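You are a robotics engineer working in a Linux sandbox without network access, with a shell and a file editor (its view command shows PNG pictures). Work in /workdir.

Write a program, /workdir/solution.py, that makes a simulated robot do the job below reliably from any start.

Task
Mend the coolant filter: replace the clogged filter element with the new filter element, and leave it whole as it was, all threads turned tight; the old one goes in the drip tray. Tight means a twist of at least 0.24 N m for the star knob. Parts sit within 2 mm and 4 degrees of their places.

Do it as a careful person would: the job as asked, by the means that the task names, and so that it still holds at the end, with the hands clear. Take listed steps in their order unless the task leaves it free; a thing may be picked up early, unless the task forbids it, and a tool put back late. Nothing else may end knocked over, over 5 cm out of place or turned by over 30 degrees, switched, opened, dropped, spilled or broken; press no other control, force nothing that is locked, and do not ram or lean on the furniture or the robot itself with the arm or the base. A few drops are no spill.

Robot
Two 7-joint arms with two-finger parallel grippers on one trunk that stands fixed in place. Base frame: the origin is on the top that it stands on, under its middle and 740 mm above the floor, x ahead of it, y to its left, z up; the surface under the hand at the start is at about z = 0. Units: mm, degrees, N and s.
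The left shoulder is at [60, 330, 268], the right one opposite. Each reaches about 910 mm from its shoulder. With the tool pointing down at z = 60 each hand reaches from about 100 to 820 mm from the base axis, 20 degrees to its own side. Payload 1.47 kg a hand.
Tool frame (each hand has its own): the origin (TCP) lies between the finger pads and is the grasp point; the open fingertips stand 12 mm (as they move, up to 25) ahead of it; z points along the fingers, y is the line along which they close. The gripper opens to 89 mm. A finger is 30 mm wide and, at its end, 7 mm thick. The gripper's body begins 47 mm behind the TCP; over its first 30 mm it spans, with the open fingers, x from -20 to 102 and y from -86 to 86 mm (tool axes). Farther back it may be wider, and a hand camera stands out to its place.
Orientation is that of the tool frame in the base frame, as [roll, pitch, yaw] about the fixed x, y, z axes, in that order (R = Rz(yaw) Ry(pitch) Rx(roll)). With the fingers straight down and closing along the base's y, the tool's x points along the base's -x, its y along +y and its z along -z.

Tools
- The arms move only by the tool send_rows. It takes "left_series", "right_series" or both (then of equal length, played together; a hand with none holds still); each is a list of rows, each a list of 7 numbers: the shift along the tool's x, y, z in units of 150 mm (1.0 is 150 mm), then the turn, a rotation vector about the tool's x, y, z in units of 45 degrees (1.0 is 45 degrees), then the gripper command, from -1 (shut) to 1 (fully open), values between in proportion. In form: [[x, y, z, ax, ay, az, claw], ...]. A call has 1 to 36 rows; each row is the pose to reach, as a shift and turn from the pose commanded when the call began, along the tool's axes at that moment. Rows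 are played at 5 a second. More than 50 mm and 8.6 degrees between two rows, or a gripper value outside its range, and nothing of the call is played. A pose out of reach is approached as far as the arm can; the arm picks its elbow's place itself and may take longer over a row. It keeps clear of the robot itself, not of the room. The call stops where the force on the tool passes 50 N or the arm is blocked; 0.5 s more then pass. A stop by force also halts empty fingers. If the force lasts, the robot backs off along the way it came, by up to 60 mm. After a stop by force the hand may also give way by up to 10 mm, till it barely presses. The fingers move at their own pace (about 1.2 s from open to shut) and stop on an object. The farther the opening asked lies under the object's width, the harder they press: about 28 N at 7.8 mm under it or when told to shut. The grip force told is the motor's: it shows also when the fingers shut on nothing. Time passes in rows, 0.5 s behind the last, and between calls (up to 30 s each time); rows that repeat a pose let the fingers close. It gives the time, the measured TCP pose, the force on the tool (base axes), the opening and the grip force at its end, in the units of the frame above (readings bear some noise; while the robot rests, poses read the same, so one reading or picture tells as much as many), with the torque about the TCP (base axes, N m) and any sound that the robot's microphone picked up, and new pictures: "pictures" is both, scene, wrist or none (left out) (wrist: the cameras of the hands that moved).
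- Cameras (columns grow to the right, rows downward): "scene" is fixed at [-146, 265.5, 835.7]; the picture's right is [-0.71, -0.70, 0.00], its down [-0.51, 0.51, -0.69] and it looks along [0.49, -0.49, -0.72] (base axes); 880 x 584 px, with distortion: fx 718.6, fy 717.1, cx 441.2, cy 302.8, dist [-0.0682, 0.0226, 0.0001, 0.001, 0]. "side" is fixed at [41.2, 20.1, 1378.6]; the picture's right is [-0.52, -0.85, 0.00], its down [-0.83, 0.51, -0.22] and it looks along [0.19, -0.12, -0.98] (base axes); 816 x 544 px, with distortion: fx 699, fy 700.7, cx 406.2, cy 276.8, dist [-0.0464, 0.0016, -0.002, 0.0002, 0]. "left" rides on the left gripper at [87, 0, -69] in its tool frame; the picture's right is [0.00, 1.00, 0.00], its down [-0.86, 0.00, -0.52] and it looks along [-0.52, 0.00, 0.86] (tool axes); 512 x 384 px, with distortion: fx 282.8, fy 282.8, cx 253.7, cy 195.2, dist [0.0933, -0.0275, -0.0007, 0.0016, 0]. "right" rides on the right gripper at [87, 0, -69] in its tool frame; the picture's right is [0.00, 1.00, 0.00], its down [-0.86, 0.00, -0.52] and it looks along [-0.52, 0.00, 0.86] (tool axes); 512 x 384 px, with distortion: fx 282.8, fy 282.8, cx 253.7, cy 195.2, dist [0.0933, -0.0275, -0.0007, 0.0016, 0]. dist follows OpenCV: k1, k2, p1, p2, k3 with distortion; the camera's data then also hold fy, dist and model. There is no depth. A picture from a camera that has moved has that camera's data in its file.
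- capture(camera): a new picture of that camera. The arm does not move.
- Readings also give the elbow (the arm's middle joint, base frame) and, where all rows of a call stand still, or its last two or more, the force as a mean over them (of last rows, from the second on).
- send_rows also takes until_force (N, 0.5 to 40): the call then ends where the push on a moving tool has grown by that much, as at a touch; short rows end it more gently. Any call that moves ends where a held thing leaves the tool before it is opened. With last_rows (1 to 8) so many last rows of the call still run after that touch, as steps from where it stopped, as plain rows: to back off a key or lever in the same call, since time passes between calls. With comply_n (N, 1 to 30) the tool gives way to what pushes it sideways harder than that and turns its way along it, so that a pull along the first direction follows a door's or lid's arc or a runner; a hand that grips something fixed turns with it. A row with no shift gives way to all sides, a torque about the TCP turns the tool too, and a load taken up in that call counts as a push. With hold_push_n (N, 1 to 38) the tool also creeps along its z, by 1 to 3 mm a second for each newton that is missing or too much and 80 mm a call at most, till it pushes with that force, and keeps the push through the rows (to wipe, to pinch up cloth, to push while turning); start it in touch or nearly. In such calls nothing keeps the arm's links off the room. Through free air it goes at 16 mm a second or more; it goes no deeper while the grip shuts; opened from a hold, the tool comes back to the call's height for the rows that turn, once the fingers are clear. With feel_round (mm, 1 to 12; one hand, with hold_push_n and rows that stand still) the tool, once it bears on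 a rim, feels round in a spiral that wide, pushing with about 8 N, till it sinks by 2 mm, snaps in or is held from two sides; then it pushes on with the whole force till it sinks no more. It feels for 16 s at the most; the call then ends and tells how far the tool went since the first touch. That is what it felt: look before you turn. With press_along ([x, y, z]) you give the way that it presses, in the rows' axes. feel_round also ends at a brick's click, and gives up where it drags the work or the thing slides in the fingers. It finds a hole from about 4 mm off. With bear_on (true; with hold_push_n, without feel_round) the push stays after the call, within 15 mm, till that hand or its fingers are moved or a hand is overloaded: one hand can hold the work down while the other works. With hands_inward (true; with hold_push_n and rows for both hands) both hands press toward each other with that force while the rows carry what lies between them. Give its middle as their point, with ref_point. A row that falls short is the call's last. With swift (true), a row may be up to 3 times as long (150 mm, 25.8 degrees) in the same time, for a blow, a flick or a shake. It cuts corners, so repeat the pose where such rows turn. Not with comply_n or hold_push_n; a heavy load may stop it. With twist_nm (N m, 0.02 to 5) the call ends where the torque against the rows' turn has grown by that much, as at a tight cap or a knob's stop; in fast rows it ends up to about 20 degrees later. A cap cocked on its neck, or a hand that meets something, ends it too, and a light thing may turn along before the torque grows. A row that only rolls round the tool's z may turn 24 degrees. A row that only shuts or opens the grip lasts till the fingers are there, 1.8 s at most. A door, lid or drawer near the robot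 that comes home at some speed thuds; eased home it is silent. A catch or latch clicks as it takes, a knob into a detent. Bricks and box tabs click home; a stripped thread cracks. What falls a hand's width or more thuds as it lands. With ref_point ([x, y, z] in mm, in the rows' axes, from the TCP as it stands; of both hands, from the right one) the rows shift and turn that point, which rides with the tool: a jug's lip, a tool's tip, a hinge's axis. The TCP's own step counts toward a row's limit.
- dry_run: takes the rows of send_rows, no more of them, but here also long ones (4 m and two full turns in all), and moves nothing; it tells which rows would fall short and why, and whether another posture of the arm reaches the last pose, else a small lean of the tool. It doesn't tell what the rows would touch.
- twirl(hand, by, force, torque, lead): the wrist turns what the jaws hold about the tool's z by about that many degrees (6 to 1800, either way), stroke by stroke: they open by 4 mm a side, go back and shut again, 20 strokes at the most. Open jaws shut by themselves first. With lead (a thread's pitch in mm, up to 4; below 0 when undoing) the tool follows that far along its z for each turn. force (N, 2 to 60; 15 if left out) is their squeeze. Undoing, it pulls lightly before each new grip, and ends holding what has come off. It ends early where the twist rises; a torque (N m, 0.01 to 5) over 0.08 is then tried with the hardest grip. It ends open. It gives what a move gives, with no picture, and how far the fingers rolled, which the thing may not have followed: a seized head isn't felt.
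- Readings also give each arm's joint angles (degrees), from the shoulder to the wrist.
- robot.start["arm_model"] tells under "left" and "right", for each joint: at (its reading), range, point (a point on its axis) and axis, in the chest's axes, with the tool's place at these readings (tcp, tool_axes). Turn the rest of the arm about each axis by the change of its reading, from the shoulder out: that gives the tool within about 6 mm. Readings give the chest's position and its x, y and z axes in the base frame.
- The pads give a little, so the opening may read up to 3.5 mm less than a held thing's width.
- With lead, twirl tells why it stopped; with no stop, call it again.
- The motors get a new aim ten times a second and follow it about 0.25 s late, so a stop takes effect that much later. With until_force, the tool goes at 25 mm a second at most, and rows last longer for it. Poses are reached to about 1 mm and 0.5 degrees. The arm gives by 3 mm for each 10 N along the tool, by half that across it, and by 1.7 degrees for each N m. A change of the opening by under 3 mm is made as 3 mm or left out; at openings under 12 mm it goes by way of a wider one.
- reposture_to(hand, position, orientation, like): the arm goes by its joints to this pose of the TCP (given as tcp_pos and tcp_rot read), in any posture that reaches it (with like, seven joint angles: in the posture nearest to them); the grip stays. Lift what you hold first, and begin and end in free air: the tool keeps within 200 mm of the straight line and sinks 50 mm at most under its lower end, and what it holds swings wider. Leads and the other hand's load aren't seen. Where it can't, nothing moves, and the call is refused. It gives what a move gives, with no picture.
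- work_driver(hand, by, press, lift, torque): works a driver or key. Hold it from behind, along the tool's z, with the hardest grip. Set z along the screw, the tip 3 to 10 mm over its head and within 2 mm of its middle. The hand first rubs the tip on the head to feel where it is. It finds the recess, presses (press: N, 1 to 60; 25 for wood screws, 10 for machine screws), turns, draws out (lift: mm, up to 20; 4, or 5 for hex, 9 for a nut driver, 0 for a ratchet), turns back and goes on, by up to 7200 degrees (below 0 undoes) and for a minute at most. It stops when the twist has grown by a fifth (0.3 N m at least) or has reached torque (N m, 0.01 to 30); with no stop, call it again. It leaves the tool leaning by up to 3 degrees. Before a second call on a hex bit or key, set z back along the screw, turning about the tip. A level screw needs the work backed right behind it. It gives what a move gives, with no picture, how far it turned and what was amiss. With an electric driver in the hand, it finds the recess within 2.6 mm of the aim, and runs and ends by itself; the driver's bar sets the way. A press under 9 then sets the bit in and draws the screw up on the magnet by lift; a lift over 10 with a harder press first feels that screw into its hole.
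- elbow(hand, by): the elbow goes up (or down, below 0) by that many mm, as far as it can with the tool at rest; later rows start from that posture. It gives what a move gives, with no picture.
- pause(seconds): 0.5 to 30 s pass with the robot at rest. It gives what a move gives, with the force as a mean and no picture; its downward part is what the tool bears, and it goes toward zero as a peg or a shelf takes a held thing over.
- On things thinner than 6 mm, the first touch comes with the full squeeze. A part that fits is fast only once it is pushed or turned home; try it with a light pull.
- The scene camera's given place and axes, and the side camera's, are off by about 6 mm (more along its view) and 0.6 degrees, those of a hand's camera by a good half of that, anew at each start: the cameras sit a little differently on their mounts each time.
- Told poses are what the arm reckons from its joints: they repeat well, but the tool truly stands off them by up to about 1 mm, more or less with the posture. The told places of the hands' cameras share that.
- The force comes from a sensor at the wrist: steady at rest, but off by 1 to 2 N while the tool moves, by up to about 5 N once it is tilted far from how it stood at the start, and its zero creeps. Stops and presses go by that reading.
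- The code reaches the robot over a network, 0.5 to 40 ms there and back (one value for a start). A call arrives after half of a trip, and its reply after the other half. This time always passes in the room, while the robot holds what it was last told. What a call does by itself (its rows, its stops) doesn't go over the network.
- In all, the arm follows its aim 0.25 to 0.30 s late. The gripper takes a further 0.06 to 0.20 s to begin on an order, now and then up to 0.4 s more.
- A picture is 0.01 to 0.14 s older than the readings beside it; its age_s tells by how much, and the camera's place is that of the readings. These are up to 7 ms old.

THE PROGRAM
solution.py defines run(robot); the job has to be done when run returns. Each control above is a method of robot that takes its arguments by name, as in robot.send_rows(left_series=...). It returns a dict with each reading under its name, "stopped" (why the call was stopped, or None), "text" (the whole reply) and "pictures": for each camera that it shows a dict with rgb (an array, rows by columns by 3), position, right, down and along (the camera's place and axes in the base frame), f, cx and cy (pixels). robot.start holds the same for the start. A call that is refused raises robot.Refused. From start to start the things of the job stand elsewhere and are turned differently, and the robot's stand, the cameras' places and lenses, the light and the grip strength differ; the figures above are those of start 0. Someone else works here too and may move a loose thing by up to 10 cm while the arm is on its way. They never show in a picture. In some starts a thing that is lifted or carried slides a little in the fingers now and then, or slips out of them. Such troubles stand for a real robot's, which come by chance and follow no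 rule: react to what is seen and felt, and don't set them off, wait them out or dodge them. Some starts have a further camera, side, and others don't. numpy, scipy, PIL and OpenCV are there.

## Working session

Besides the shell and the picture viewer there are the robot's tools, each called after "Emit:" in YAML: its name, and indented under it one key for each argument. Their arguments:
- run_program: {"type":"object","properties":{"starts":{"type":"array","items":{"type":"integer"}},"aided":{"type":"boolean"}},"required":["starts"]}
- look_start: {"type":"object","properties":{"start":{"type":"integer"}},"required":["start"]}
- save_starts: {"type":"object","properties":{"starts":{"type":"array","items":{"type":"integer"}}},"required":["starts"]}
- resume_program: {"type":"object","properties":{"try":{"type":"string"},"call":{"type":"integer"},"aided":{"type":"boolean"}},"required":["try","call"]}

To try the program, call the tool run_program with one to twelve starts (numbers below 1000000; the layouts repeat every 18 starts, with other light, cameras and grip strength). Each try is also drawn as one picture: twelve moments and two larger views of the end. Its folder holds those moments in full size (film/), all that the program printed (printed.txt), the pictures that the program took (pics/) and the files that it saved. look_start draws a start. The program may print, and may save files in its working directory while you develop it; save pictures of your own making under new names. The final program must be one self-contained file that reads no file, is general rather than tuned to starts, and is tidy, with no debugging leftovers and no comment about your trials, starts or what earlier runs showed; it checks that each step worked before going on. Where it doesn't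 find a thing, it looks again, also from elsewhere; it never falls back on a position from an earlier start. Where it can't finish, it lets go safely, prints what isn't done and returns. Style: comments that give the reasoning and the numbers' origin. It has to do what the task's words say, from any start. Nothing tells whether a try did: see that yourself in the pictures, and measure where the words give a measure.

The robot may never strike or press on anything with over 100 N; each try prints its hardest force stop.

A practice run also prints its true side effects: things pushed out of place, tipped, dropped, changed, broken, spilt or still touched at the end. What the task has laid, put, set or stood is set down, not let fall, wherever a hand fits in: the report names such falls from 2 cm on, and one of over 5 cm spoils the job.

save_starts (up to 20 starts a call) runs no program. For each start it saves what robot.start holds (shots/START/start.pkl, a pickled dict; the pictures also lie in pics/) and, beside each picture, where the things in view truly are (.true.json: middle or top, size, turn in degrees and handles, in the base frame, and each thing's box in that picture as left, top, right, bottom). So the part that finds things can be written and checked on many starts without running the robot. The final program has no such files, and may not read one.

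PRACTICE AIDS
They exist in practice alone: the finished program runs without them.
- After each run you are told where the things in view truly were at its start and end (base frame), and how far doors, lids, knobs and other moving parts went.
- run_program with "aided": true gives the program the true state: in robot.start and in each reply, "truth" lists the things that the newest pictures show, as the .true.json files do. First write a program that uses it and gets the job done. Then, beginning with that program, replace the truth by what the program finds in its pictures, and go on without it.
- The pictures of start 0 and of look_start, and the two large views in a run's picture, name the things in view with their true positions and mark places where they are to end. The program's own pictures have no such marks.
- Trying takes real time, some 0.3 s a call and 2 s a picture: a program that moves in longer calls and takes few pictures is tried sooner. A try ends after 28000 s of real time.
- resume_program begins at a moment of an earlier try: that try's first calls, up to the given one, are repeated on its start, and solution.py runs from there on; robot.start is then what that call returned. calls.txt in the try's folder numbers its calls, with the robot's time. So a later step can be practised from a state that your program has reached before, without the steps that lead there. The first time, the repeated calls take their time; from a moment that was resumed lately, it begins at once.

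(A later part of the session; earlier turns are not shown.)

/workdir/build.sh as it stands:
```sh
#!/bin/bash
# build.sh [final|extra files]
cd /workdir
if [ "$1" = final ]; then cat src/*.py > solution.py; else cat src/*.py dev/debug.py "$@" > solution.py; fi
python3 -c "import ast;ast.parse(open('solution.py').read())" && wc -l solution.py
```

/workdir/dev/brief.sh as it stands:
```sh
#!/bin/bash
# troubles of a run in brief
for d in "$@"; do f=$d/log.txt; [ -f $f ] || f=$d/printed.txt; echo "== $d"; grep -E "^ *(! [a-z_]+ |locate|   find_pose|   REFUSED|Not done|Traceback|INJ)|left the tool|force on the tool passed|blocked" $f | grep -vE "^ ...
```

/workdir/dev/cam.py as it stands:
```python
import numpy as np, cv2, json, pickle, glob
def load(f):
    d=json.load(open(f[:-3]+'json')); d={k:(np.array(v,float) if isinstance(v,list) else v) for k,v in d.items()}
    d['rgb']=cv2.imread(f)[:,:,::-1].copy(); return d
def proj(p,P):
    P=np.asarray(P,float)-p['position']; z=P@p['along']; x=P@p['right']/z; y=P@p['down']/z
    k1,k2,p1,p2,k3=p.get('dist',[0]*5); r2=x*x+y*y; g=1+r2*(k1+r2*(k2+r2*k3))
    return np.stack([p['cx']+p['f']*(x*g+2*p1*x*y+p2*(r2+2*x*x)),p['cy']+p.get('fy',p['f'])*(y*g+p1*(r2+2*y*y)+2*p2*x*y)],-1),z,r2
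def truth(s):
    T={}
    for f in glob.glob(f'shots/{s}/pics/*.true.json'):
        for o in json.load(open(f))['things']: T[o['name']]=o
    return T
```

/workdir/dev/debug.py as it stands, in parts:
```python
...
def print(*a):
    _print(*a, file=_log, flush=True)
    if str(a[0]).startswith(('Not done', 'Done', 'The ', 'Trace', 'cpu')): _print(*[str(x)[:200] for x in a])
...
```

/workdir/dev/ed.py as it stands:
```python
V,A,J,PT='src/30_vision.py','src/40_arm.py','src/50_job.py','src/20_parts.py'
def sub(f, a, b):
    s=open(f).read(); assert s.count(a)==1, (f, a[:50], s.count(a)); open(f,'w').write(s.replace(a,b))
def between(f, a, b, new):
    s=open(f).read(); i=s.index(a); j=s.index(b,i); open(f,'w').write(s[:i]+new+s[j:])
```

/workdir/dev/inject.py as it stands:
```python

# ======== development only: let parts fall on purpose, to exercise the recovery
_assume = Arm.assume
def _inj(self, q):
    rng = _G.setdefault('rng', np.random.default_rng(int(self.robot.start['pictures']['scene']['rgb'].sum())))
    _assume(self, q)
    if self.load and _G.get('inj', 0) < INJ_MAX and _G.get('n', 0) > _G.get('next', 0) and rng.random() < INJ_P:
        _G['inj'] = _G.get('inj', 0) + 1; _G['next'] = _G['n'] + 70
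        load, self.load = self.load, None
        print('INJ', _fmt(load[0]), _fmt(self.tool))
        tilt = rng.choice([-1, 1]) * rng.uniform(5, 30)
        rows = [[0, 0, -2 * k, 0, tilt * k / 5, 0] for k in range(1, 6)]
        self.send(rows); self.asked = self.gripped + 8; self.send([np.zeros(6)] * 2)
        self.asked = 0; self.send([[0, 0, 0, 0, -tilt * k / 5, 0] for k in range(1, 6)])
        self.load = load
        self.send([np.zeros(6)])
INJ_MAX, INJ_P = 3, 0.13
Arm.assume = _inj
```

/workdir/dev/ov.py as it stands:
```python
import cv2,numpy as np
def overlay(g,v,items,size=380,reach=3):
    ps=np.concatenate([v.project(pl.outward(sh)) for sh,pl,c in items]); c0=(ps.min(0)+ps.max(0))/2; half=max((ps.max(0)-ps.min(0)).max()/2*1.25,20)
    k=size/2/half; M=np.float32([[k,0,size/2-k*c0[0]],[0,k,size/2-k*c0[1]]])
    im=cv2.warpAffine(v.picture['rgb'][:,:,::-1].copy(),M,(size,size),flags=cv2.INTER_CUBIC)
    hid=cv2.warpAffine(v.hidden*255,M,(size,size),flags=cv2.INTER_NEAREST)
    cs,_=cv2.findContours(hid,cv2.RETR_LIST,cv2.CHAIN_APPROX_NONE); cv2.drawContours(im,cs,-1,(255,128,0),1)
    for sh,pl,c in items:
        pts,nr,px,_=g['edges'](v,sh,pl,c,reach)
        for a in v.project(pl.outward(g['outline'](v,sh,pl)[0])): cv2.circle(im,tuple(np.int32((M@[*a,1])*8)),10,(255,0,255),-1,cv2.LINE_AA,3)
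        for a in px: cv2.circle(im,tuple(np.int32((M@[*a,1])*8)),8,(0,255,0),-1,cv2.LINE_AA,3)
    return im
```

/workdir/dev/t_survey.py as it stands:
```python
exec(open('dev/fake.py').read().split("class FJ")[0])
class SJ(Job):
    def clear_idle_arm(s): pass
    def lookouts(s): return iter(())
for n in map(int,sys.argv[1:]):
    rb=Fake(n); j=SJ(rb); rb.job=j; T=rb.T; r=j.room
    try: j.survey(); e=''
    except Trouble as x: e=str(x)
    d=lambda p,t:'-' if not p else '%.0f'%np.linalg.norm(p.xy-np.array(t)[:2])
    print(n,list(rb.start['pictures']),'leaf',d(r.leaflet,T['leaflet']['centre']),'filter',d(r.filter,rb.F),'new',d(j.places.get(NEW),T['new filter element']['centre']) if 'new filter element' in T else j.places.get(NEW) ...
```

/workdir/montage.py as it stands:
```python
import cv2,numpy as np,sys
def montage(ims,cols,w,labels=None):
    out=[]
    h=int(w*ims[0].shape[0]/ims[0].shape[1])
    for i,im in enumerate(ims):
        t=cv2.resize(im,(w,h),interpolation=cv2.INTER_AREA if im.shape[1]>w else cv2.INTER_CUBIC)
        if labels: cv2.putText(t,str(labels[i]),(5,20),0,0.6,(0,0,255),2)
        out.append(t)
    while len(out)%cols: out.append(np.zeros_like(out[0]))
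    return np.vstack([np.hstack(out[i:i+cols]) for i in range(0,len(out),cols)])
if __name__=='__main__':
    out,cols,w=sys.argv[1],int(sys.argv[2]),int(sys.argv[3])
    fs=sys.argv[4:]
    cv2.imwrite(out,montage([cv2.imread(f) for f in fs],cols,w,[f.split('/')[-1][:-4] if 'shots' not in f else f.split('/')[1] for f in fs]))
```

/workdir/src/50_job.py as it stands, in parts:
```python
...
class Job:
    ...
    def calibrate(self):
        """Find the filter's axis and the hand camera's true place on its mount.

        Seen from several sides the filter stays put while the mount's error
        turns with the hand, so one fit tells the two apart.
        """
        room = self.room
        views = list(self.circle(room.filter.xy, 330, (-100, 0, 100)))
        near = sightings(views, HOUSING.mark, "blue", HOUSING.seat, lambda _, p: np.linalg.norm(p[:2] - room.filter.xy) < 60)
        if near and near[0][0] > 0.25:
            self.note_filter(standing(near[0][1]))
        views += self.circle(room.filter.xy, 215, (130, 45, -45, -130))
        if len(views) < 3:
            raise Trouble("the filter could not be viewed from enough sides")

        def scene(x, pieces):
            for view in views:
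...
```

View /workdir/runs/028_start122/film.png

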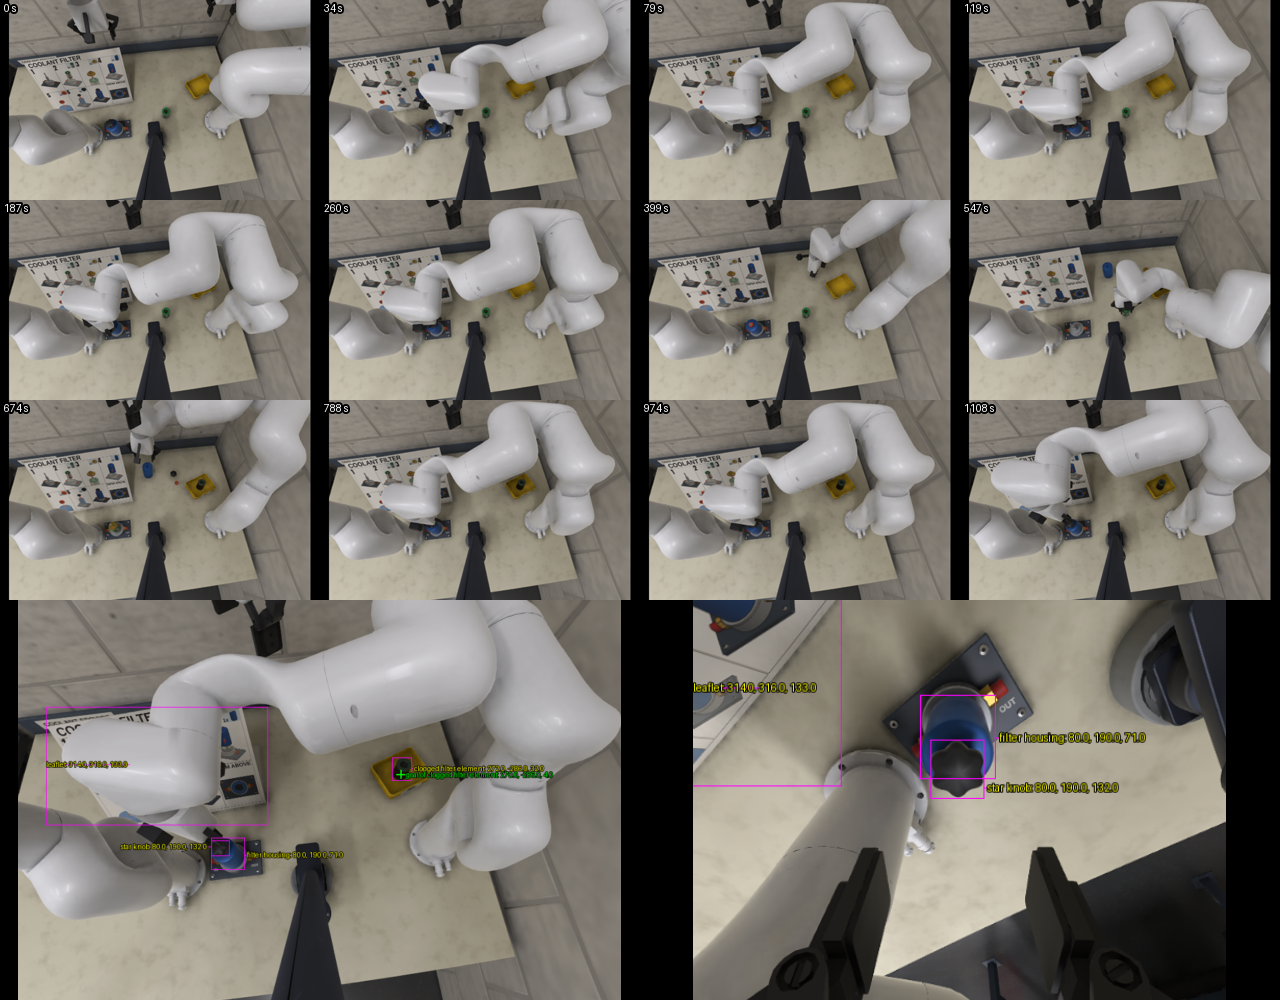

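```bash
cd /workdir && ls shots | tr '\n' ' '; cat dev/common.py; for d in shots/*; do [ -f $d/start.pkl ] && python3 -c "
import pickle,sys
s=pickle.load(open('$d/start.pkl','rb')); print('$d',list(s['pictures']))" ; done | grep -v side
```

```text
0 1 10 11 12 13 14 15 16 17 2 3 4 5 6 7 8 9 import sys,time,pickle,glob; sys.path.insert(0,'dev'); sys.path.insert(0,'.')
exec(''.join(open(f).read() for f in sorted(glob.glob('/workdir/src/*.py'))))
from cam import load
from montage import montage
from ov import overlay
np.set_printoptions(precision=2,suppress=True,linewidth=190)
CAM=Place(np.array([87,0,-69.]),np.array([[0,1,0],[-.8572,0,-.515],[-.515,0,.8572]]).T)
def toolof(p): return Place(p['position'],np.array([p['right'],p['down'],p['along']]).T)*CAM.inverse()
class FA:
    def __init__(s,p,op): s.tool=toolof(p); s.opening=op; s.load=None
def vw(run,n,op,m):
    p=load(f'runs/{run}/pics/{n:03d}_right.png'); return Job.masked(type('J',(),{'mount':m}),p,FA(p,op))
```

Emit:
save_starts:
  starts: [1008,1009,1010,1011,1012,1013,1014,1015,1016,1017,1018,1019,1020,1021,1022,1023,1024,1025]

```text
shots/1008: start.pkl, pics/000_scene.true.json, pics/000_right.true.json, pics/000_left.true.json, pics/000_side.true.json
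shots/1009: start.pkl, pics/000_scene.true.json, pics/000_right.true.json, pics/000_left.true.json, pics/000_side.true.json
shots/1010: start.pkl, pics/000_scene.true.json, pics/000_right.true.json, pics/000_left.true.json, pics/000_side.true.json
shots/1011: start.pkl, pics/000_scene.true.json, pics/000_right.true.json, pics/000_left.true.json, pics/000_side.true.json
shots/1012: start.pkl, pics/000_scene.true.json, pics/000_right.true.json, pics/000_left.true.json, pics/000_side.true.json
shots/1013: start.pkl, pics/000_scene.true.json, pics/000_right.true.json, pics/000_left.true.json, pics/000_side.true.json
shots/1014: start.pkl, pics/000_scene.true.json, pics/000_right.true.json, pics/000_left.true.json, pics/000_side.true.json
shots/1015: start.pkl, pics/000_scene.true.json, pics/000_right.true.json, pics/000_left.true.json, pics/000_side.true.json
shots/1016: start.pkl, pics/000_scene.true.json, pics/000_right.true.json, pics/000_left.true.json, pics/000_side.true.json
shots/1017: start.pkl, pics/000_scene.true.json, pics/000_right.true.json, pics/000_left.true.json, pics/000_side.true.json
shots/1018: start.pkl, pics/000_scene.true.json, pics/000_right.true.json, pics/000_left.true.json, pics/000_side.true.json
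shots/1019: start.pkl, pics/000_scene.true.json, pics/000_right.true.json, pics/000_left.true.json, pics/000_side.true.json
shots/1020: start.pkl, pics/000_scene.true.json, pics/000_right.true.json, pics/000_left.true.json, pics/000_side.true.json
shots/1021: start.pkl, pics/000_scene.true.json, pics/000_right.true.json, pics/000_left.true.json, pics/000_side.true.json
shots/1022: start.pkl, pics/000_scene.true.json, pics/000_right.true.json, pics/000_left.true.json, pics/000_side.true.json
shots/1023: start.pkl, pics/000_scene.true.json, pics/000_right.true.json, pics/000_left.true.json, pics/000_side.true.json
shots/1024: start.pkl, pics/000_scene.true.json, pics/000_right.true.json, pics/000_left.true.json, pics/000_side.true.json
shots/1025: start.pkl, pics/000_scene.true.json, pics/000_right.true.json, pics/000_left.true.json, pics/000_side.true.json
```

```bash
cd /workdir && sed -i 's/rb=Fake(n); j=SJ(rb)/rb=Fake(n); os.environ.get("NOSIDE") and rb.start["pictures"].pop("side"); j=SJ(rb)/' dev/t_survey.py && (NOSIDE=1 python3 dev/t_survey.py $(seq 0 17) $(seq 1008 1025) > /tmp/ns.txt 2>&1 & python3 dev/t_survey.py $(seq 1008 1025) > /tmp/ws.txt 2>&1; wait); sed "s/\['scene', 'right', 'left'.*\]//" /tmp/ws.txt; echo; sed "s/\['scene', 'right', 'left'.*\]//" /tmp/ns.txt
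```

```text
1008  leaf 6 filter 9 new 18 tray 4 
1009  leaf 1 filter 13 new 10 tray 5 
1010  leaf 9 filter 46 new 4 tray 9 
1011  leaf 4 filter 4 new 4 tray 2 
1012  leaf 1 filter 12 new 4 tray 5 
1013  leaf 13 filter 18 new 15 tray 2 
1014  leaf 14 filter 21 new 9 tray 3 
1015  leaf 10 filter 31 new 5 tray 3 
1016  leaf 6 filter 16 new 21 tray 12 
1017  leaf 3 filter 12 new 5 tray 12 
1018  leaf 7 filter 9 new 2 tray 4 
1019  leaf 6 filter 17 new 11 tray 7 
1020  leaf 3 filter 12 new 4 tray 7 
1021  leaf 7 filter 11 new 14 tray 11 
1022  leaf 14 filter 17 new 2 tray 2 
1023  leaf 12 filter 7 new 7 tray 3 
1024  leaf 7 filter 9 new 20 tray 8 
1025  leaf 6 filter 6 new 4 tray 10 

0  leaf 6 filter 9 new 7 tray 9 
1  leaf 10 filter 14 new 6 tray 4 
2  leaf 4 filter 2 new 8 tray 2 
3  leaf 13 filter 7 new 16 tray 5 
4  leaf 6 filter 5 new 4 tray 4 
5  leaf 9 filter 5 new 10 tray 8 
6  leaf 12 filter 21 new - tray 3 not found: new element
7  leaf 15 filter 18 new 17 tray 11 
8  leaf 8 filter 19 new 15 tray 4 
9  leaf 17 filter 14 new 22 tray 29 
10  leaf 11 filter 14 new 2 tray 6 
11  leaf 1 filter 11 new 14 tray 8 
12  leaf 3 filter 9 new 10 tray 2 
13  leaf 3 filter 13 new 11 tray 12 
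14  leaf 9 filter 17 new 12 tray 9 
15  leaf 15 filter 25 new 18 tray 6 
16  leaf 7 filter 5 new 9 tray 3 
17  leaf 17 filter 21 new 20 tray 1 
1008  leaf 4 filter 9 new 18 tray 4 
1009  leaf 8 filter 13 new 10 tray 5 
1010  leaf 9 filter 7 new 4 tray 9 
1011  leaf 1 filter 4 new 4 tray 3 
1012  leaf 6 filter 12 new 4 tray 5 
1013  leaf 13 filter 18 new 15 tray 3 
1014  leaf 14 filter 21 new 15 tray 4 
1015  leaf 17 filter 31 new 24 tray 7 
1016  leaf 17 filter 16 new 21 tray 12 
1017  leaf 3 filter 12 new - tray 9 not found: new element
1018  leaf 12 filter 9 new 6 tray 3 
1019  leaf 6 filter 17 new 11 tray 7 
1020  leaf 3 filter 12 new 4 tray 7 
1021  leaf 7 filter 11 new 14 tray 11 
1022  leaf 14 filter 17 new 13 tray 13 
1023  leaf 12 filter 7 new 7 tray 3 
1024  leaf 7 filter 9 new 20 tray 34 
1025  leaf 6 filter 6 new 4 tray 10 
```

```bash
cd /workdir && python3 - <<'EOF'
exec(open('dev/ed.py').read())
sub(J, 'np.linalg.norm(p[:2] - room.filter.xy) < 60)', 'np.linalg.norm(p[:2] - room.filter.xy) < 90)')
EOF
cat > dev/noside.py <<'EOF'

_run2 = run
def run(robot):
    robot.start['pictures'].pop('side', None)
    _run2(robot)
EOF
./build.sh dev/inject.py dev/noside.py
```

```text
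1659 solution.py
```

Emit:
run_program:
  starts: [6,1017,123,124,125,126,127,128,129,130,131,133]
  aided: true

```text
start 6: the program ran to its end; ended at 996 s after 543 calls; force stops 0; side effects: none; picture: runs/030_start6/film.png
truly, at the start (base frame, mm): new filter element middle [148.0, -184.0, 28.0], turned 83.0 degrees; filter housing middle [180.0, -60.0, 71.0], turned -90.0 degrees; sealing collar middle [180.0, -60.0, 116.0], turned -90.0 degrees; star knob middle [180.0, -60.0, 132.0], turned -90.0 degrees; tray top [379.0, -391.0, 4.0], turned -125.0 degrees; leaflet middle [499.0, -43.0, 133.0], turned -82.0 degrees; drip tray middle [379.0, -391.0, 15.0], turned -125.0 degrees
truly, at the end (base frame, mm): new filter element middle [180.0, -60.0, 64.0], turned 125.0 degrees; filter housing middle [180.0, -60.0, 71.0], turned -87.0 degrees; sealing collar middle [180.0, -60.0, 117.0], turned -107.0 degrees; star knob middle [180.0, -60.0, 132.0], turned 0.0 degrees; clogged filter element middle [377.0, -392.0, 32.0], turned -107.0 degrees; tray top [379.0, -391.0, 4.0], turned -125.0 degrees; leaflet middle [499.0, -43.0, 133.0], turned -82.0 degrees
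Done: the new element is in, the knob is tight and the clogged element is in the tray.
cpu 34

start 1017: the program ran to its end; ended at 1260 s after 684 calls; force stops 0; side effects: none; picture: runs/030_start1017/film.png
truly, at the start (base frame, mm): new filter element middle [100.0, -136.0, 28.0], turned 125.0 degrees; filter housing middle [180.0, -10.0, 71.0], turned -90.0 degrees; sealing collar middle [180.0, -10.0, 116.0], turned -90.0 degrees; star knob middle [180.0, -10.0, 132.0], turned -90.0 degrees; tray top [459.0, -401.0, 4.0], turned -66.0 degrees; leaflet middle [522.0, 75.0, 133.0], turned -87.0 degrees; drip tray middle [459.0, -401.0, 15.0], turned -66.0 degrees
truly, at the end (base frame, mm): new filter element middle [180.0, -10.0, 64.0], turned 142.0 degrees; filter housing middle [180.0, -10.0, 71.0], turned -46.0 degrees; sealing collar middle [180.0, -10.0, 117.0], turned 32.0 degrees; star knob middle [180.0, -10.0, 132.0], turned -39.0 degrees; clogged filter element middle [459.0, -406.0, 32.0], turned -154.0 degrees; tray top [459.0, -401.0, 4.0], turned -66.0 degrees; leaflet middle [525.0, 75.0, 133.0], turned -88.0 degrees
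Done: the new element is in, the knob is tight and the clogged element is in the tray.
cpu 53

start 123: the program ran to its end; ended at 981 s after 556 calls; force stops 0; side effects: none; picture: runs/030_start123/film.png
truly, at the start (base frame, mm): new filter element middle [200.0, -134.0, 28.0], turned -22.0 degrees; filter housing middle [180.0, -10.0, 71.0], turned -90.0 degrees; sealing collar middle [180.0, -10.0, 116.0], turned -90.0 degrees; star knob middle [180.0, -10.0, 132.0], turned -90.0 degrees; tray top [472.0, -241.0, 4.0], turned -136.0 degrees; leaflet middle [491.0, 124.0, 133.0], turned -86.0 degrees; drip tray middle [472.0, -241.0, 15.0], turned -136.0 degrees
truly, at the end (base frame, mm): new filter element middle [180.0, -10.0, 64.0], turned 19.0 degrees; filter housing middle [180.0, -10.0, 71.0], turned -110.0 degrees; sealing collar middle [180.0, -10.0, 117.0], turned -153.0 degrees; star knob middle [180.0, -10.0, 132.0], turned -47.0 degrees; clogged filter element middle [477.0, -245.0, 32.0], turned 170.0 degrees; tray top [472.0, -241.0, 4.0], turned -136.0 degrees; leaflet middle [491.0, 124.0, 133.0], turned -86.0 degrees
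Done: the new element is in, the knob is tight and the clogged element is in the tray.
cpu 37

start 124: the program ran to its end; ended at 1041 s after 578 calls; force stops 0; side effects: none; picture: runs/030_start124/film.png
truly, at the start (base frame, mm): new filter element middle [210.0, -85.0, 28.0], turned -175.0 degrees; filter housing middle [180.0, 40.0, 71.0], turned -90.0 degrees; star knob middle [180.0, 40.0, 132.0], turned -90.0 degrees; tray top [396.0, -367.0, 4.0], turned -67.0 degrees; leaflet middle [482.0, 87.0, 133.0], turned -86.0 degrees; drip tray middle [396.0, -367.0, 15.0], turned -67.0 degrees
truly, at the end (base frame, mm): new filter element middle [180.0, 40.0, 64.0], turned -76.0 degrees; filter housing middle [180.0, 40.0, 71.0], turned -110.0 degrees; star knob middle [180.0, 40.0, 132.0], turned 34.0 degrees; clogged filter element middle [399.0, -371.0, 32.0], turned -170.0 degrees; tray top [396.0, -368.0, 4.0], turned -67.0 degrees; leaflet middle [482.0, 87.0, 133.0], turned -86.0 degrees
Done: the new element is in, the knob is tight and the clogged element is in the tray.
cpu 43

start 125: the program ran to its end; ended at 1178 s after 660 calls; force stops 0; side effects: none; picture: runs/030_start125/film.png
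truly, at the start (base frame, mm): new filter element middle [230.0, -129.0, 28.0], turned 137.0 degrees; filter housing middle [276.0, -233.0, 71.0], turned -45.0 degrees; sealing collar middle [276.0, -233.0, 116.0], turned -45.0 degrees; star knob middle [276.0, -233.0, 132.0], turned -45.0 degrees; tray top [735.0, -401.0, 4.0], turned -47.0 degrees; leaflet middle [412.0, -35.0, 133.0], turned -41.0 degrees
truly, at the end (base frame, mm): new filter element middle [276.0, -233.0, 64.0], turned 72.0 degrees; filter housing middle [276.0, -234.0, 71.0], turned -55.0 degrees; sealing collar middle [276.0, -234.0, 117.0], turned -71.0 degrees; star knob middle [276.0, -233.0, 132.0], turned 35.0 degrees; tray top [735.0, -401.0, 4.0], turned -47.0 degrees; leaflet middle [423.0, -25.0, 133.0], turned -38.0 degrees
Done: the new element is in, the knob is tight and the clogged element is in the tray.
cpu 55

start 126: the program ran to its end; ended at 699 s after 386 calls; force stops 0; side effects: none; picture: runs/030_start126/film.png
truly, at the start (base frame, mm): new filter element middle [221.0, -162.0, 28.0], turned 152.0 degrees; filter housing middle [180.0, -10.0, 71.0], turned -90.0 degrees; sealing collar middle [180.0, -10.0, 116.0], turned -90.0 degrees; star knob middle [180.0, -10.0, 132.0], turned -90.0 degrees; tray top [481.0, -351.0, 4.0], turned -94.0 degrees; leaflet middle [499.0, -16.0, 133.0], turned -80.0 degrees; drip tray middle [481.0, -351.0, 15.0], turned -94.0 degrees
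truly, at the end (base frame, mm): new filter element middle [180.0, -10.0, 64.0], turned -136.0 degrees; pressure plate middle [180.0, -10.0, 99.0], turned -88.0 degrees; filter housing middle [82.0, -24.0, 29.0], turned -38.0 degrees; sealing collar middle [310.0, -59.0, 5.0], turned -69.0 degrees; star knob middle [268.0, -144.0, 11.0], turned 124.0 degrees; clogged filter element middle [487.0, -350.0, 32.0], turned -130.0 degrees; tray top [481.0, -351.0, 4.0], turned -94.0 degrees
Not done: fitting the filter housing and all that follows it, because the hand can't get at the filter housing.
cpu 31

start 127: the program ran to its end; ended at 749 s after 396 calls; force stops 0; side effects: none; picture: runs/030_start127/film.png
truly, at the start (base frame, mm): new filter element middle [152.0, 147.0, 28.0], turned 66.0 degrees; filter housing middle [230.0, 140.0, 71.0], turned -90.0 degrees; sealing collar middle [230.0, 140.0, 116.0], turned -90.0 degrees; star knob middle [230.0, 140.0, 132.0], turned -90.0 degrees; tray top [457.0, -250.0, 4.0], turned -90.0 degrees; leaflet middle [475.0, 221.0, 133.0], turned -81.0 degrees; drip tray middle [457.0, -250.0, 15.0], turned -90.0 degrees
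truly, at the end (base frame, mm): new filter element middle [230.0, 140.0, 64.0], turned -34.0 degrees; pressure plate middle [291.0, -37.0, 7.0], turned -4.0 degrees; filter housing middle [180.0, -11.0, 41.0], turned -110.0 degrees; sealing collar middle [340.0, -70.0, 5.0], turned -98.0 degrees; star knob middle [260.0, -16.0, 11.0], turned -153.0 degrees; clogged filter element middle [460.0, -245.0, 32.0], turned -105.0 degrees; tray top [457.0, -249.0, 4.0], turned -90.0 degrees; leaflet middle [475.0, 221.0, 133.0], turned -81.0 degrees; drip tray middle [457.0, -249.0, 15.0], turned -90.0 degrees
Not done: fitting the pressure plate and all that follows it, because the hand can't get at the pressure plate.
cpu 42

start 128: the program ran to its end; ended at 1306 s after 718 calls; force stops 0; side effects: none; picture: runs/030_start128/film.png
truly, at the start (base frame, mm): new filter element middle [366.0, 119.0, 28.0], turned -142.0 degrees; filter housing middle [230.0, 140.0, 71.0], turned -90.0 degrees; sealing collar middle [230.0, 140.0, 116.0], turned -90.0 degrees; star knob middle [230.0, 140.0, 132.0], turned -90.0 degrees; tray top [446.0, -247.0, 4.0], turned -102.0 degrees; leaflet middle [549.0, 215.0, 133.0], turned -91.0 degrees; drip tray middle [446.0, -247.0, 15.0], turned -102.0 degrees
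truly, at the end (base frame, mm): new filter element middle [230.0, 140.0, 64.0], turned -124.0 degrees; filter housing middle [230.0, 140.0, 71.0], turned -110.0 degrees; star knob middle [230.0, 140.0, 132.0], turned 32.0 degrees; clogged filter element middle [447.0, -252.0, 32.0], turned -170.0 degrees; tray top [446.0, -247.0, 4.0], turned -102.0 degrees; leaflet middle [549.0, 215.0, 133.0], turned -91.0 degrees
Done: the new element is in, the knob is tight and the clogged element is in the tray.
cpu 62

start 129: the program ran to its end; ended at 1035 s after 548 calls; force stops 0; side effects: none; picture: runs/030_start129/film.png
truly, at the start (base frame, mm): new filter element middle [327.0, 100.0, 28.0], turned 120.0 degrees; filter housing middle [230.0, 140.0, 71.0], turned -90.0 degrees; sealing collar middle [230.0, 140.0, 116.0], turned -90.0 degrees; star knob middle [230.0, 140.0, 132.0], turned -90.0 degrees; tray top [612.0, -201.0, 4.0], turned -74.0 degrees; leaflet middle [559.0, 139.0, 133.0], turned -103.0 degrees
truly, at the end (base frame, mm): new filter element middle [230.0, 140.0, 64.0], turned 180.0 degrees; filter housing middle [230.0, 140.0, 71.0], turned -61.0 degrees; sealing collar middle [230.0, 140.0, 117.0], turned 76.0 degrees; star knob middle [230.0, 140.0, 132.0], turned -28.0 degrees; tray top [612.0, -201.0, 4.0], turned -74.0 degrees; leaflet middle [559.0, 139.0, 133.0], turned -103.0 degrees
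Done: the new element is in, the knob is tight and the clogged element is in the tray.
cpu 34

start 130: the program ran to its end; ended at 1095 s after 597 calls; force stops 0; side effects: none; picture: runs/030_start130/film.png
truly, at the start (base frame, mm): new filter element middle [337.0, 109.0, 28.0], turned -145.0 degrees; filter housing middle [180.0, 190.0, 71.0], turned -90.0 degrees; star knob middle [180.0, 190.0, 132.0], turned -90.0 degrees; tray top [444.0, -237.0, 4.0], turned -93.0 degrees; leaflet middle [516.0, 246.0, 133.0], turned -85.0 degrees; drip tray middle [444.0, -237.0, 15.0], turned -93.0 degrees
truly, at the end (base frame, mm): new filter element middle [180.0, 190.0, 64.0], turned -104.0 degrees; filter housing middle [180.0, 190.0, 71.0], turned -61.0 degrees; star knob middle [180.0, 190.0, 132.0], turned 51.0 degrees; clogged filter element middle [448.0, -238.0, 32.0], turned 147.0 degrees; tray top [444.0, -237.0, 4.0], turned -93.0 degrees; leaflet middle [516.0, 246.0, 133.0], turned -85.0 degrees
Done: the new element is in, the knob is tight and the clogged element is in the tray.
cpu 43

start 131: the program ran to its end; ended at 1056 s after 592 calls; force stops 0; side effects: none; picture: runs/030_start131/film.png
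truly, at the start (base frame, mm): new filter element middle [229.0, 3.0, 28.0], turned 141.0 degrees; filter housing middle [230.0, 140.0, 71.0], turned -90.0 degrees; sealing collar middle [230.0, 140.0, 116.0], turned -90.0 degrees; star knob middle [230.0, 140.0, 132.0], turned -90.0 degrees; tray top [449.0, -217.0, 4.0], turned -121.0 degrees; leaflet middle [493.0, 123.0, 133.0], turned -90.0 degrees; drip tray middle [449.0, -217.0, 15.0], turned -121.0 degrees
truly, at the end (base frame, mm): new filter element middle [230.0, 140.0, 64.0], turned 140.0 degrees; filter housing middle [230.0, 140.0, 71.0], turned -41.0 degrees; star knob middle [230.0, 140.0, 132.0], turned 72.0 degrees; clogged filter element middle [453.0, -221.0, 32.0], turned -170.0 degrees; tray top [449.0, -217.0, 4.0], turned -121.0 degrees; leaflet middle [494.0, 123.0, 133.0], turned -89.0 degrees
Done: the new element is in, the knob is tight and the clogged element is in the tray.
cpu 42

start 133: the program ran to its end; ended at 1468 s after 810 calls; force stops 0; side effects: none; picture: runs/030_start133/film.png
truly, at the start (base frame, mm): new filter element middle [222.0, -70.0, 28.0], turned 30.0 degrees; filter housing middle [230.0, 140.0, 71.0], turned -90.0 degrees; sealing collar middle [230.0, 140.0, 116.0], turned -90.0 degrees; star knob middle [230.0, 140.0, 132.0], turned -90.0 degrees; tray top [469.0, -108.0, 4.0], turned -104.0 degrees; leaflet middle [445.0, 278.0, 133.0], turned -106.0 degrees; drip tray middle [469.0, -108.0, 15.0], turned -104.0 degrees
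truly, at the end (base frame, mm): new filter element middle [230.0, 140.0, 64.0], turned 69.0 degrees; filter housing middle [230.0, 140.0, 71.0], turned -73.0 degrees; sealing collar middle [231.0, 140.0, 117.0], turned -79.0 degrees; star knob middle [230.0, 140.0, 132.0], turned 72.0 degrees; clogged filter element middle [477.0, -112.0, 32.0], turned -151.0 degrees; tray top [469.0, -108.0, 4.0], turned -104.0 degrees; leaflet middle [445.0, 278.0, 133.0], turned -106.0 degrees; drip tray middle [469.0, -108.0, 15.0], turned -104.0 degrees
Done: the new element is in, the knob is tight and the clogged element is in the tray.
cpu 78
```

```bash
cd /workdir; W=190 N=22 dev/brief.sh runs/030_start126 runs/030_start127 runs/030_start125 runs/030_start1017
```

```text
== runs/030_start126
INJ KNOB P(310.1 -70.6 66.3 y60 t0.3)
 ! bring_over Lost the star knob slipped out
! park Lost the star knob slipped out
   find_pose 1 4 views [ 269.8 -146.4] (0.87 P(269.4 -145.0 22.7 y-152 t0.1)) 
locate KNOB = None P(269.4 -145.0 22.7 y-152 t0.1) mid [ 269.3 -145.    11.8] az -152 TRUE star knob[268, -144, 11]/124/180
locate HOUSING = None P(181.9 -10.9 30.0 y0 t0.0) mid [181.9 -10.9  71. ] az 0 TRUE housing[180, -10, 71]/-91/0
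INJ NEW P(244.0 -102.2 96.2 y30 t1.1)
 ! bring_over Lost the new element slipped out
! thread Lost the new element slipped out
   find_pose 2 4 views [ 227.3 -119.9] (0.88 P(223.9 -118.5 -0.0 y22 t0.0)) 
locate NEW = None P(223.9 -118.5 0.0 y0 t0.0) mid [ 223.9 -118.5   28. ] az 0 TRUE new eleme[222, -118, 28]/144/0
   REFUSED reposture_to it found no way there; nothing moved
 ! bring_over NoRoom the right arm would meet the robot
! thread NoRoom the right arm would meet the robot
INJ HOUSING P(180.9 -10.6 231.6 y40 t0.1)
 ! bring_over Lost the filter housing slipped out
! thread Lost the filter housing slipped out
   find_pose 3 4 views [ 89.5 -18.9] (0.92 P(109.3 7.4 29.0 y-131 t89.9)) holes 0.40 0.10
locate HOUSING = None P(109.3 7.4 29.0 y-131 t89.9) mid [ 82.5 -23.7  29. ] az -131 TRUE housing[82, -24, 29]/-38/90
 ! reach_for NoRoom the hand can't get at the filter housing
 ! reach_for NoRoom the hand can't get at the filter housing
 ! reach_for NoRoom the hand can't get at the filter housing
== runs/030_start127
INJ COLLAR P(302.8 -26.1 62.1 y63 t0.2)
 ! bring_over Lost the sealing collar slipped out
! park Lost the sealing collar slipped out
   find_pose 1 4 views [327.9   5.6] (0.80 P(327.6 5.8 -0.7 y32 t0.1)) 
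locate COLLAR = None P(327.6 5.8 0.0 y0 t0.0) mid [327.6   5.8   4.5] az 0 TRUE sealing c[328, 4, 5]/-103/0
 ! bring_over Lost the pressure plate slipped out
! park Lost the pressure plate slipped out
   find_pose 2 4 views [325.6  30.4] (0.91 P(326.1 26.3 13.8 y-97 t0.2)) 
locate PLATE = None P(326.1 26.3 13.8 y-97 t0.2) mid [326.1  26.3   6.8] az 83 TRUE pressure [326, 26, 7]/-36/180
INJ OLD P(482.3 -228.3 125.0 y26 t0.8)
 ! bring_over Lost the clogged element slipped out
! discard Lost the clogged element slipped out
   find_pose 3 4 views [ 456.8 -235.4] (0.82 P(455.4 -232.6 4.7 y38 t0.1)) 
locate OLD = None P(455.4 -232.6 4.7 y38 t0.1) mid [ 455.3 -232.6   32.7] az -142 TRUE clogged e[456, -235, 32]/-104/0
! park Trouble the patch is no longer free
 ! bring_over NoRoom the hand has no room
INJ PLATE P(297.6 -119.9 63.6 y86 t46.3)
 ! bring_over Lost the pressure plate slipped out
! park Lost the pressure plate slipped out
   find_pose 4 4 views [266.5 -79. ] (0.81 P(265.9 -79.6 15.3 y-126 t48.7)) 
locate PLATE = None P(265.9 -79.6 15.3 y-126 t48.7) mid [269.  -75.4  10.7] az 54 TRUE pressure [269, -78, 11]/-21/135
   find_pose 5 4 views [296.2 -31.3] (0.90 P(289.4 -35.9 1.4 y78 t0.1)) 
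== runs/030_start125
INJ KNOB P(419.9 -370.5 66.2 y0 t0.3)
 ! bring_over Lost the star knob slipped out
! park Lost the star knob slipped out
   find_pose 1 4 views [ 385.7 -374. ] (0.87 P(397.5 -371.0 6.5 y-166 t50.0)) 
locate KNOB = None P(397.5 -371.0 6.5 y-166 t50.0) mid [ 389.4 -373.1   13.5] az -166 TRUE star knob[386, -373, 14]/-164/51
 ! bring_over Lost the pressure plate slipped out
! park Lost the pressure plate slipped out
   find_pose 2 4 views [ 416.6 -300.7] (0.90 P(415.1 -300.5 -0.1 y-83 t0.2)) 
locate PLATE = None P(415.1 -300.5 0.0 y0 t0.0) mid [ 415.1 -300.5    7. ] az 0 TRUE pressure [413, -301, 7]/87/0
INJ OLD P(430.5 -228.5 94.7 y43 t0.2)
 ! bring_over Lost the clogged element slipped out
! discard Lost the clogged element slipped out
   find_pose 3 4 views [ 411.4 -255.2] (0.92 P(412.8 -258.0 -0.4 y33 t0.3)) 
locate OLD = None P(412.7 -258.0 0.0 y0 t0.0) mid [ 412.7 -258.    28. ] az 0 TRUE clogged e[410, -258, 28]/-18/0
 ! bring_over Lost the clogged element slipped out
! discard Lost the clogged element slipped out
   find_pose 4 4 views [ 549.2 -302. ] (0.94 P(549.4 -301.0 -0.2 y-47 t0.0)) 
locate OLD = None P(549.4 -301.0 0.0 y0 t0.0) mid [ 549.4 -301.    28. ] az 0 TRUE clogged e[547, -301, 28]/-9/0
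INJ PLATE P(330.0 -244.9 157.1 y40 t0.1)
 ! bring_over Lost the pressure plate slipped out
! thread Lost the pressure plate slipped out
   find_pose 5 4 views [ 338. -240.] (0.92 P(337.8 -240.0 7.6 y19 t0.5)) 
== runs/030_start1017
INJ PLATE P(274.6 -225.2 65.8 y40 t0.2)
 ! bring_over Lost the pressure plate slipped out
! park Lost the pressure plate slipped out
   find_pose 1 4 views [ 285.7 -216.9] (0.83 P(285.9 -215.1 -0.6 y34 t0.0)) 
locate PLATE = None P(285.9 -215.1 0.0 y0 t0.0) mid [ 285.9 -215.1    7. ] az 0 TRUE pressure [284, -216, 7]/-99/0
INJ HOUSING P(202.9 160.3 111.9 y60 t0.3)
 ! bring_over Lost the filter housing slipped out
! thread Lost the filter housing slipped out
   find_pose 2 4 views [238.8 237.8] (0.91 P(260.7 278.0 28.4 y64 t90.0)) holes 0.15 0.15
locate HOUSING = None P(260.7 278.0 28.4 y64 t90.0) mid [242.7 241.2  28.4] az -116 TRUE housing[242, 241, 29]/-26/90
 ! bring_over Lost the filter housing slipped out
! park Lost the filter housing slipped out
   find_pose 3 4 views [382.7 102.2] (0.92 P(418.6 80.4 29.0 y-42 t89.9)) holes 0.15 0.15
locate HOUSING = None P(418.6 80.4 29.0 y-42 t89.9) mid [387.9 107.5  29. ] az 138 TRUE housing[385, 107, 29]/-133/90
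! park Lost the filter housing may not stand as it should
   find_pose 4 4 views [288.3  -0.4] (0.85 P(292.0 -8.4 81.8 y123 t0.0)) holes 0.15 0.06
locate HOUSING = None P(292.0 -8.4 81.8 y123 t0.0) mid [292.   -8.4  40.8] az -57 TRUE housing[291, -9, 41]/69/180
! park Lost the filter housing may not stand as it should
   find_pose 5 4 views [ 331.7 -280.9] (0.92 P(353.2 -242.9 28.1 y60 t90.0)) holes 0.89 0.04
locate HOUSING = None P(353.2 -242.9 28.1 y60 t90.0) mid [ 332.5 -278.3   28.1] az -120 TRUE housing[331, -280, 29]/-30/90
   REFUSED reposture_to it found no way there; nothing moved
 ! bring_over NoRoom the right arm would meet the robot
```

```bash
cd /workdir && grep -v "carry t\|stroke" runs/030_start127/log.txt | tail -32 | cut -c1-200; echo; grep -v "carry t\|stroke" runs/030_start126/log.txt | tail -22 | cut -c1-200
```

```text
 reach_for PLATE = None P(326.1 26.3 13.8 y-97 t0.2) q[ 60  42   2  92 -15  84 -15] lean 40
> park call 325
 ! bring_over NoRoom the hand has no room
INJ PLATE P(297.6 -119.9 63.6 y86 t46.3)
 ! bring_over Lost the pressure plate slipped out
! park Lost the pressure plate slipped out
> locate PLATE call 334
      MOVED pressure plate [269.0, -78.0, 11.0] tilt 135 [326.  26.   7.]
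      MOVED star knob [265.0, -22.0, 11.0] tilt 0 [271. -50.  11.]
   find_pose 4 4 views [266.5 -79. ] (0.81 P(265.9 -79.6 15.3 y-126 t48.7)) 
locate PLATE = None P(265.9 -79.6 15.3 y-126 t48.7) mid [269.  -75.4  10.7] az 54 TRUE pressure [269, -78, 11]/-21/135
> pick PLATE call 351
 reach_for PLATE = None P(265.9 -79.6 15.3 y-126 t48.7) q[ 52  18   0 130  -1  62  -2] lean 30
> locate PLATE call 361
      MOVED pressure plate [291.0, -37.0, 7.0] tilt 0 [269. -78.  11.]
      MOVED star knob [260.0, -16.0, 11.0] tilt 0 [265. -22.  11.]
   find_pose 5 4 views [296.2 -31.3] (0.90 P(289.4 -35.9 1.4 y78 t0.1)) 
locate PLATE = None P(289.4 -35.9 0.0 y0 t0.0) mid [289.4 -35.9   7. ] az 0 TRUE pressure [291, -37, 7]/-4/0
> pick PLATE call 378
 ! reach_for NoRoom the hand can't get at the pressure plate
! pick NoRoom the hand can't get at the pressure plate
> pick PLATE call 381
 ! reach_for NoRoom the hand can't get at the pressure plate
! pick NoRoom the hand can't get at the pressure plate
> pick PLATE call 384
 ! reach_for NoRoom the hand can't get at the pressure plate
! pick NoRoom the hand can't get at the pressure plate
> pick PLATE call 387
 ! reach_for NoRoom the hand can't get at the pressure plate
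! pick NoRoom the hand can't get at the pressure plate
Not done: fitting the pressure plate and all that follows it, because the hand can't get at the pressure plate.
cpu 42

INJ HOUSING P(180.9 -10.6 231.6 y40 t0.1)
 ! bring_over Lost the filter housing slipped out
! thread Lost the filter housing slipped out
> locate HOUSING call 343
      MOVED filter housing [82.0, -24.0, 29.0] tilt 90 [ 330. -239.   41.]
 seen_on_rod (  ) HOUSING = False None
   find_pose 3 4 views [ 89.5 -18.9] (0.92 P(109.3 7.4 29.0 y-131 t89.9)) holes 0.40 0.10
locate HOUSING = None P(109.3 7.4 29.0 y-131 t89.9) mid [ 82.5 -23.7  29. ] az -131 TRUE housing[82, -24, 29]/-38/90
> pick HOUSING call 369
 ! reach_for NoRoom the hand can't get at the filter housing
! pick NoRoom the hand can't get at the filter housing
> pick HOUSING call 372
 ! reach_for NoRoom the hand can't get at the filter housing
! pick NoRoom the hand can't get at the filter housing
> pick HOUSING call 375
 ! reach_for NoRoom the hand can't get at the filter housing
! pick NoRoom the hand can't get at the filter housing
> pick HOUSING call 378
 ! reach_for NoRoom the hand can't get at the filter housing
! pick NoRoom the hand can't get at the filter housing
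Not done: fitting the filter housing and all that follows it, because the hand can't get at the filter housing.
cpu 31
```

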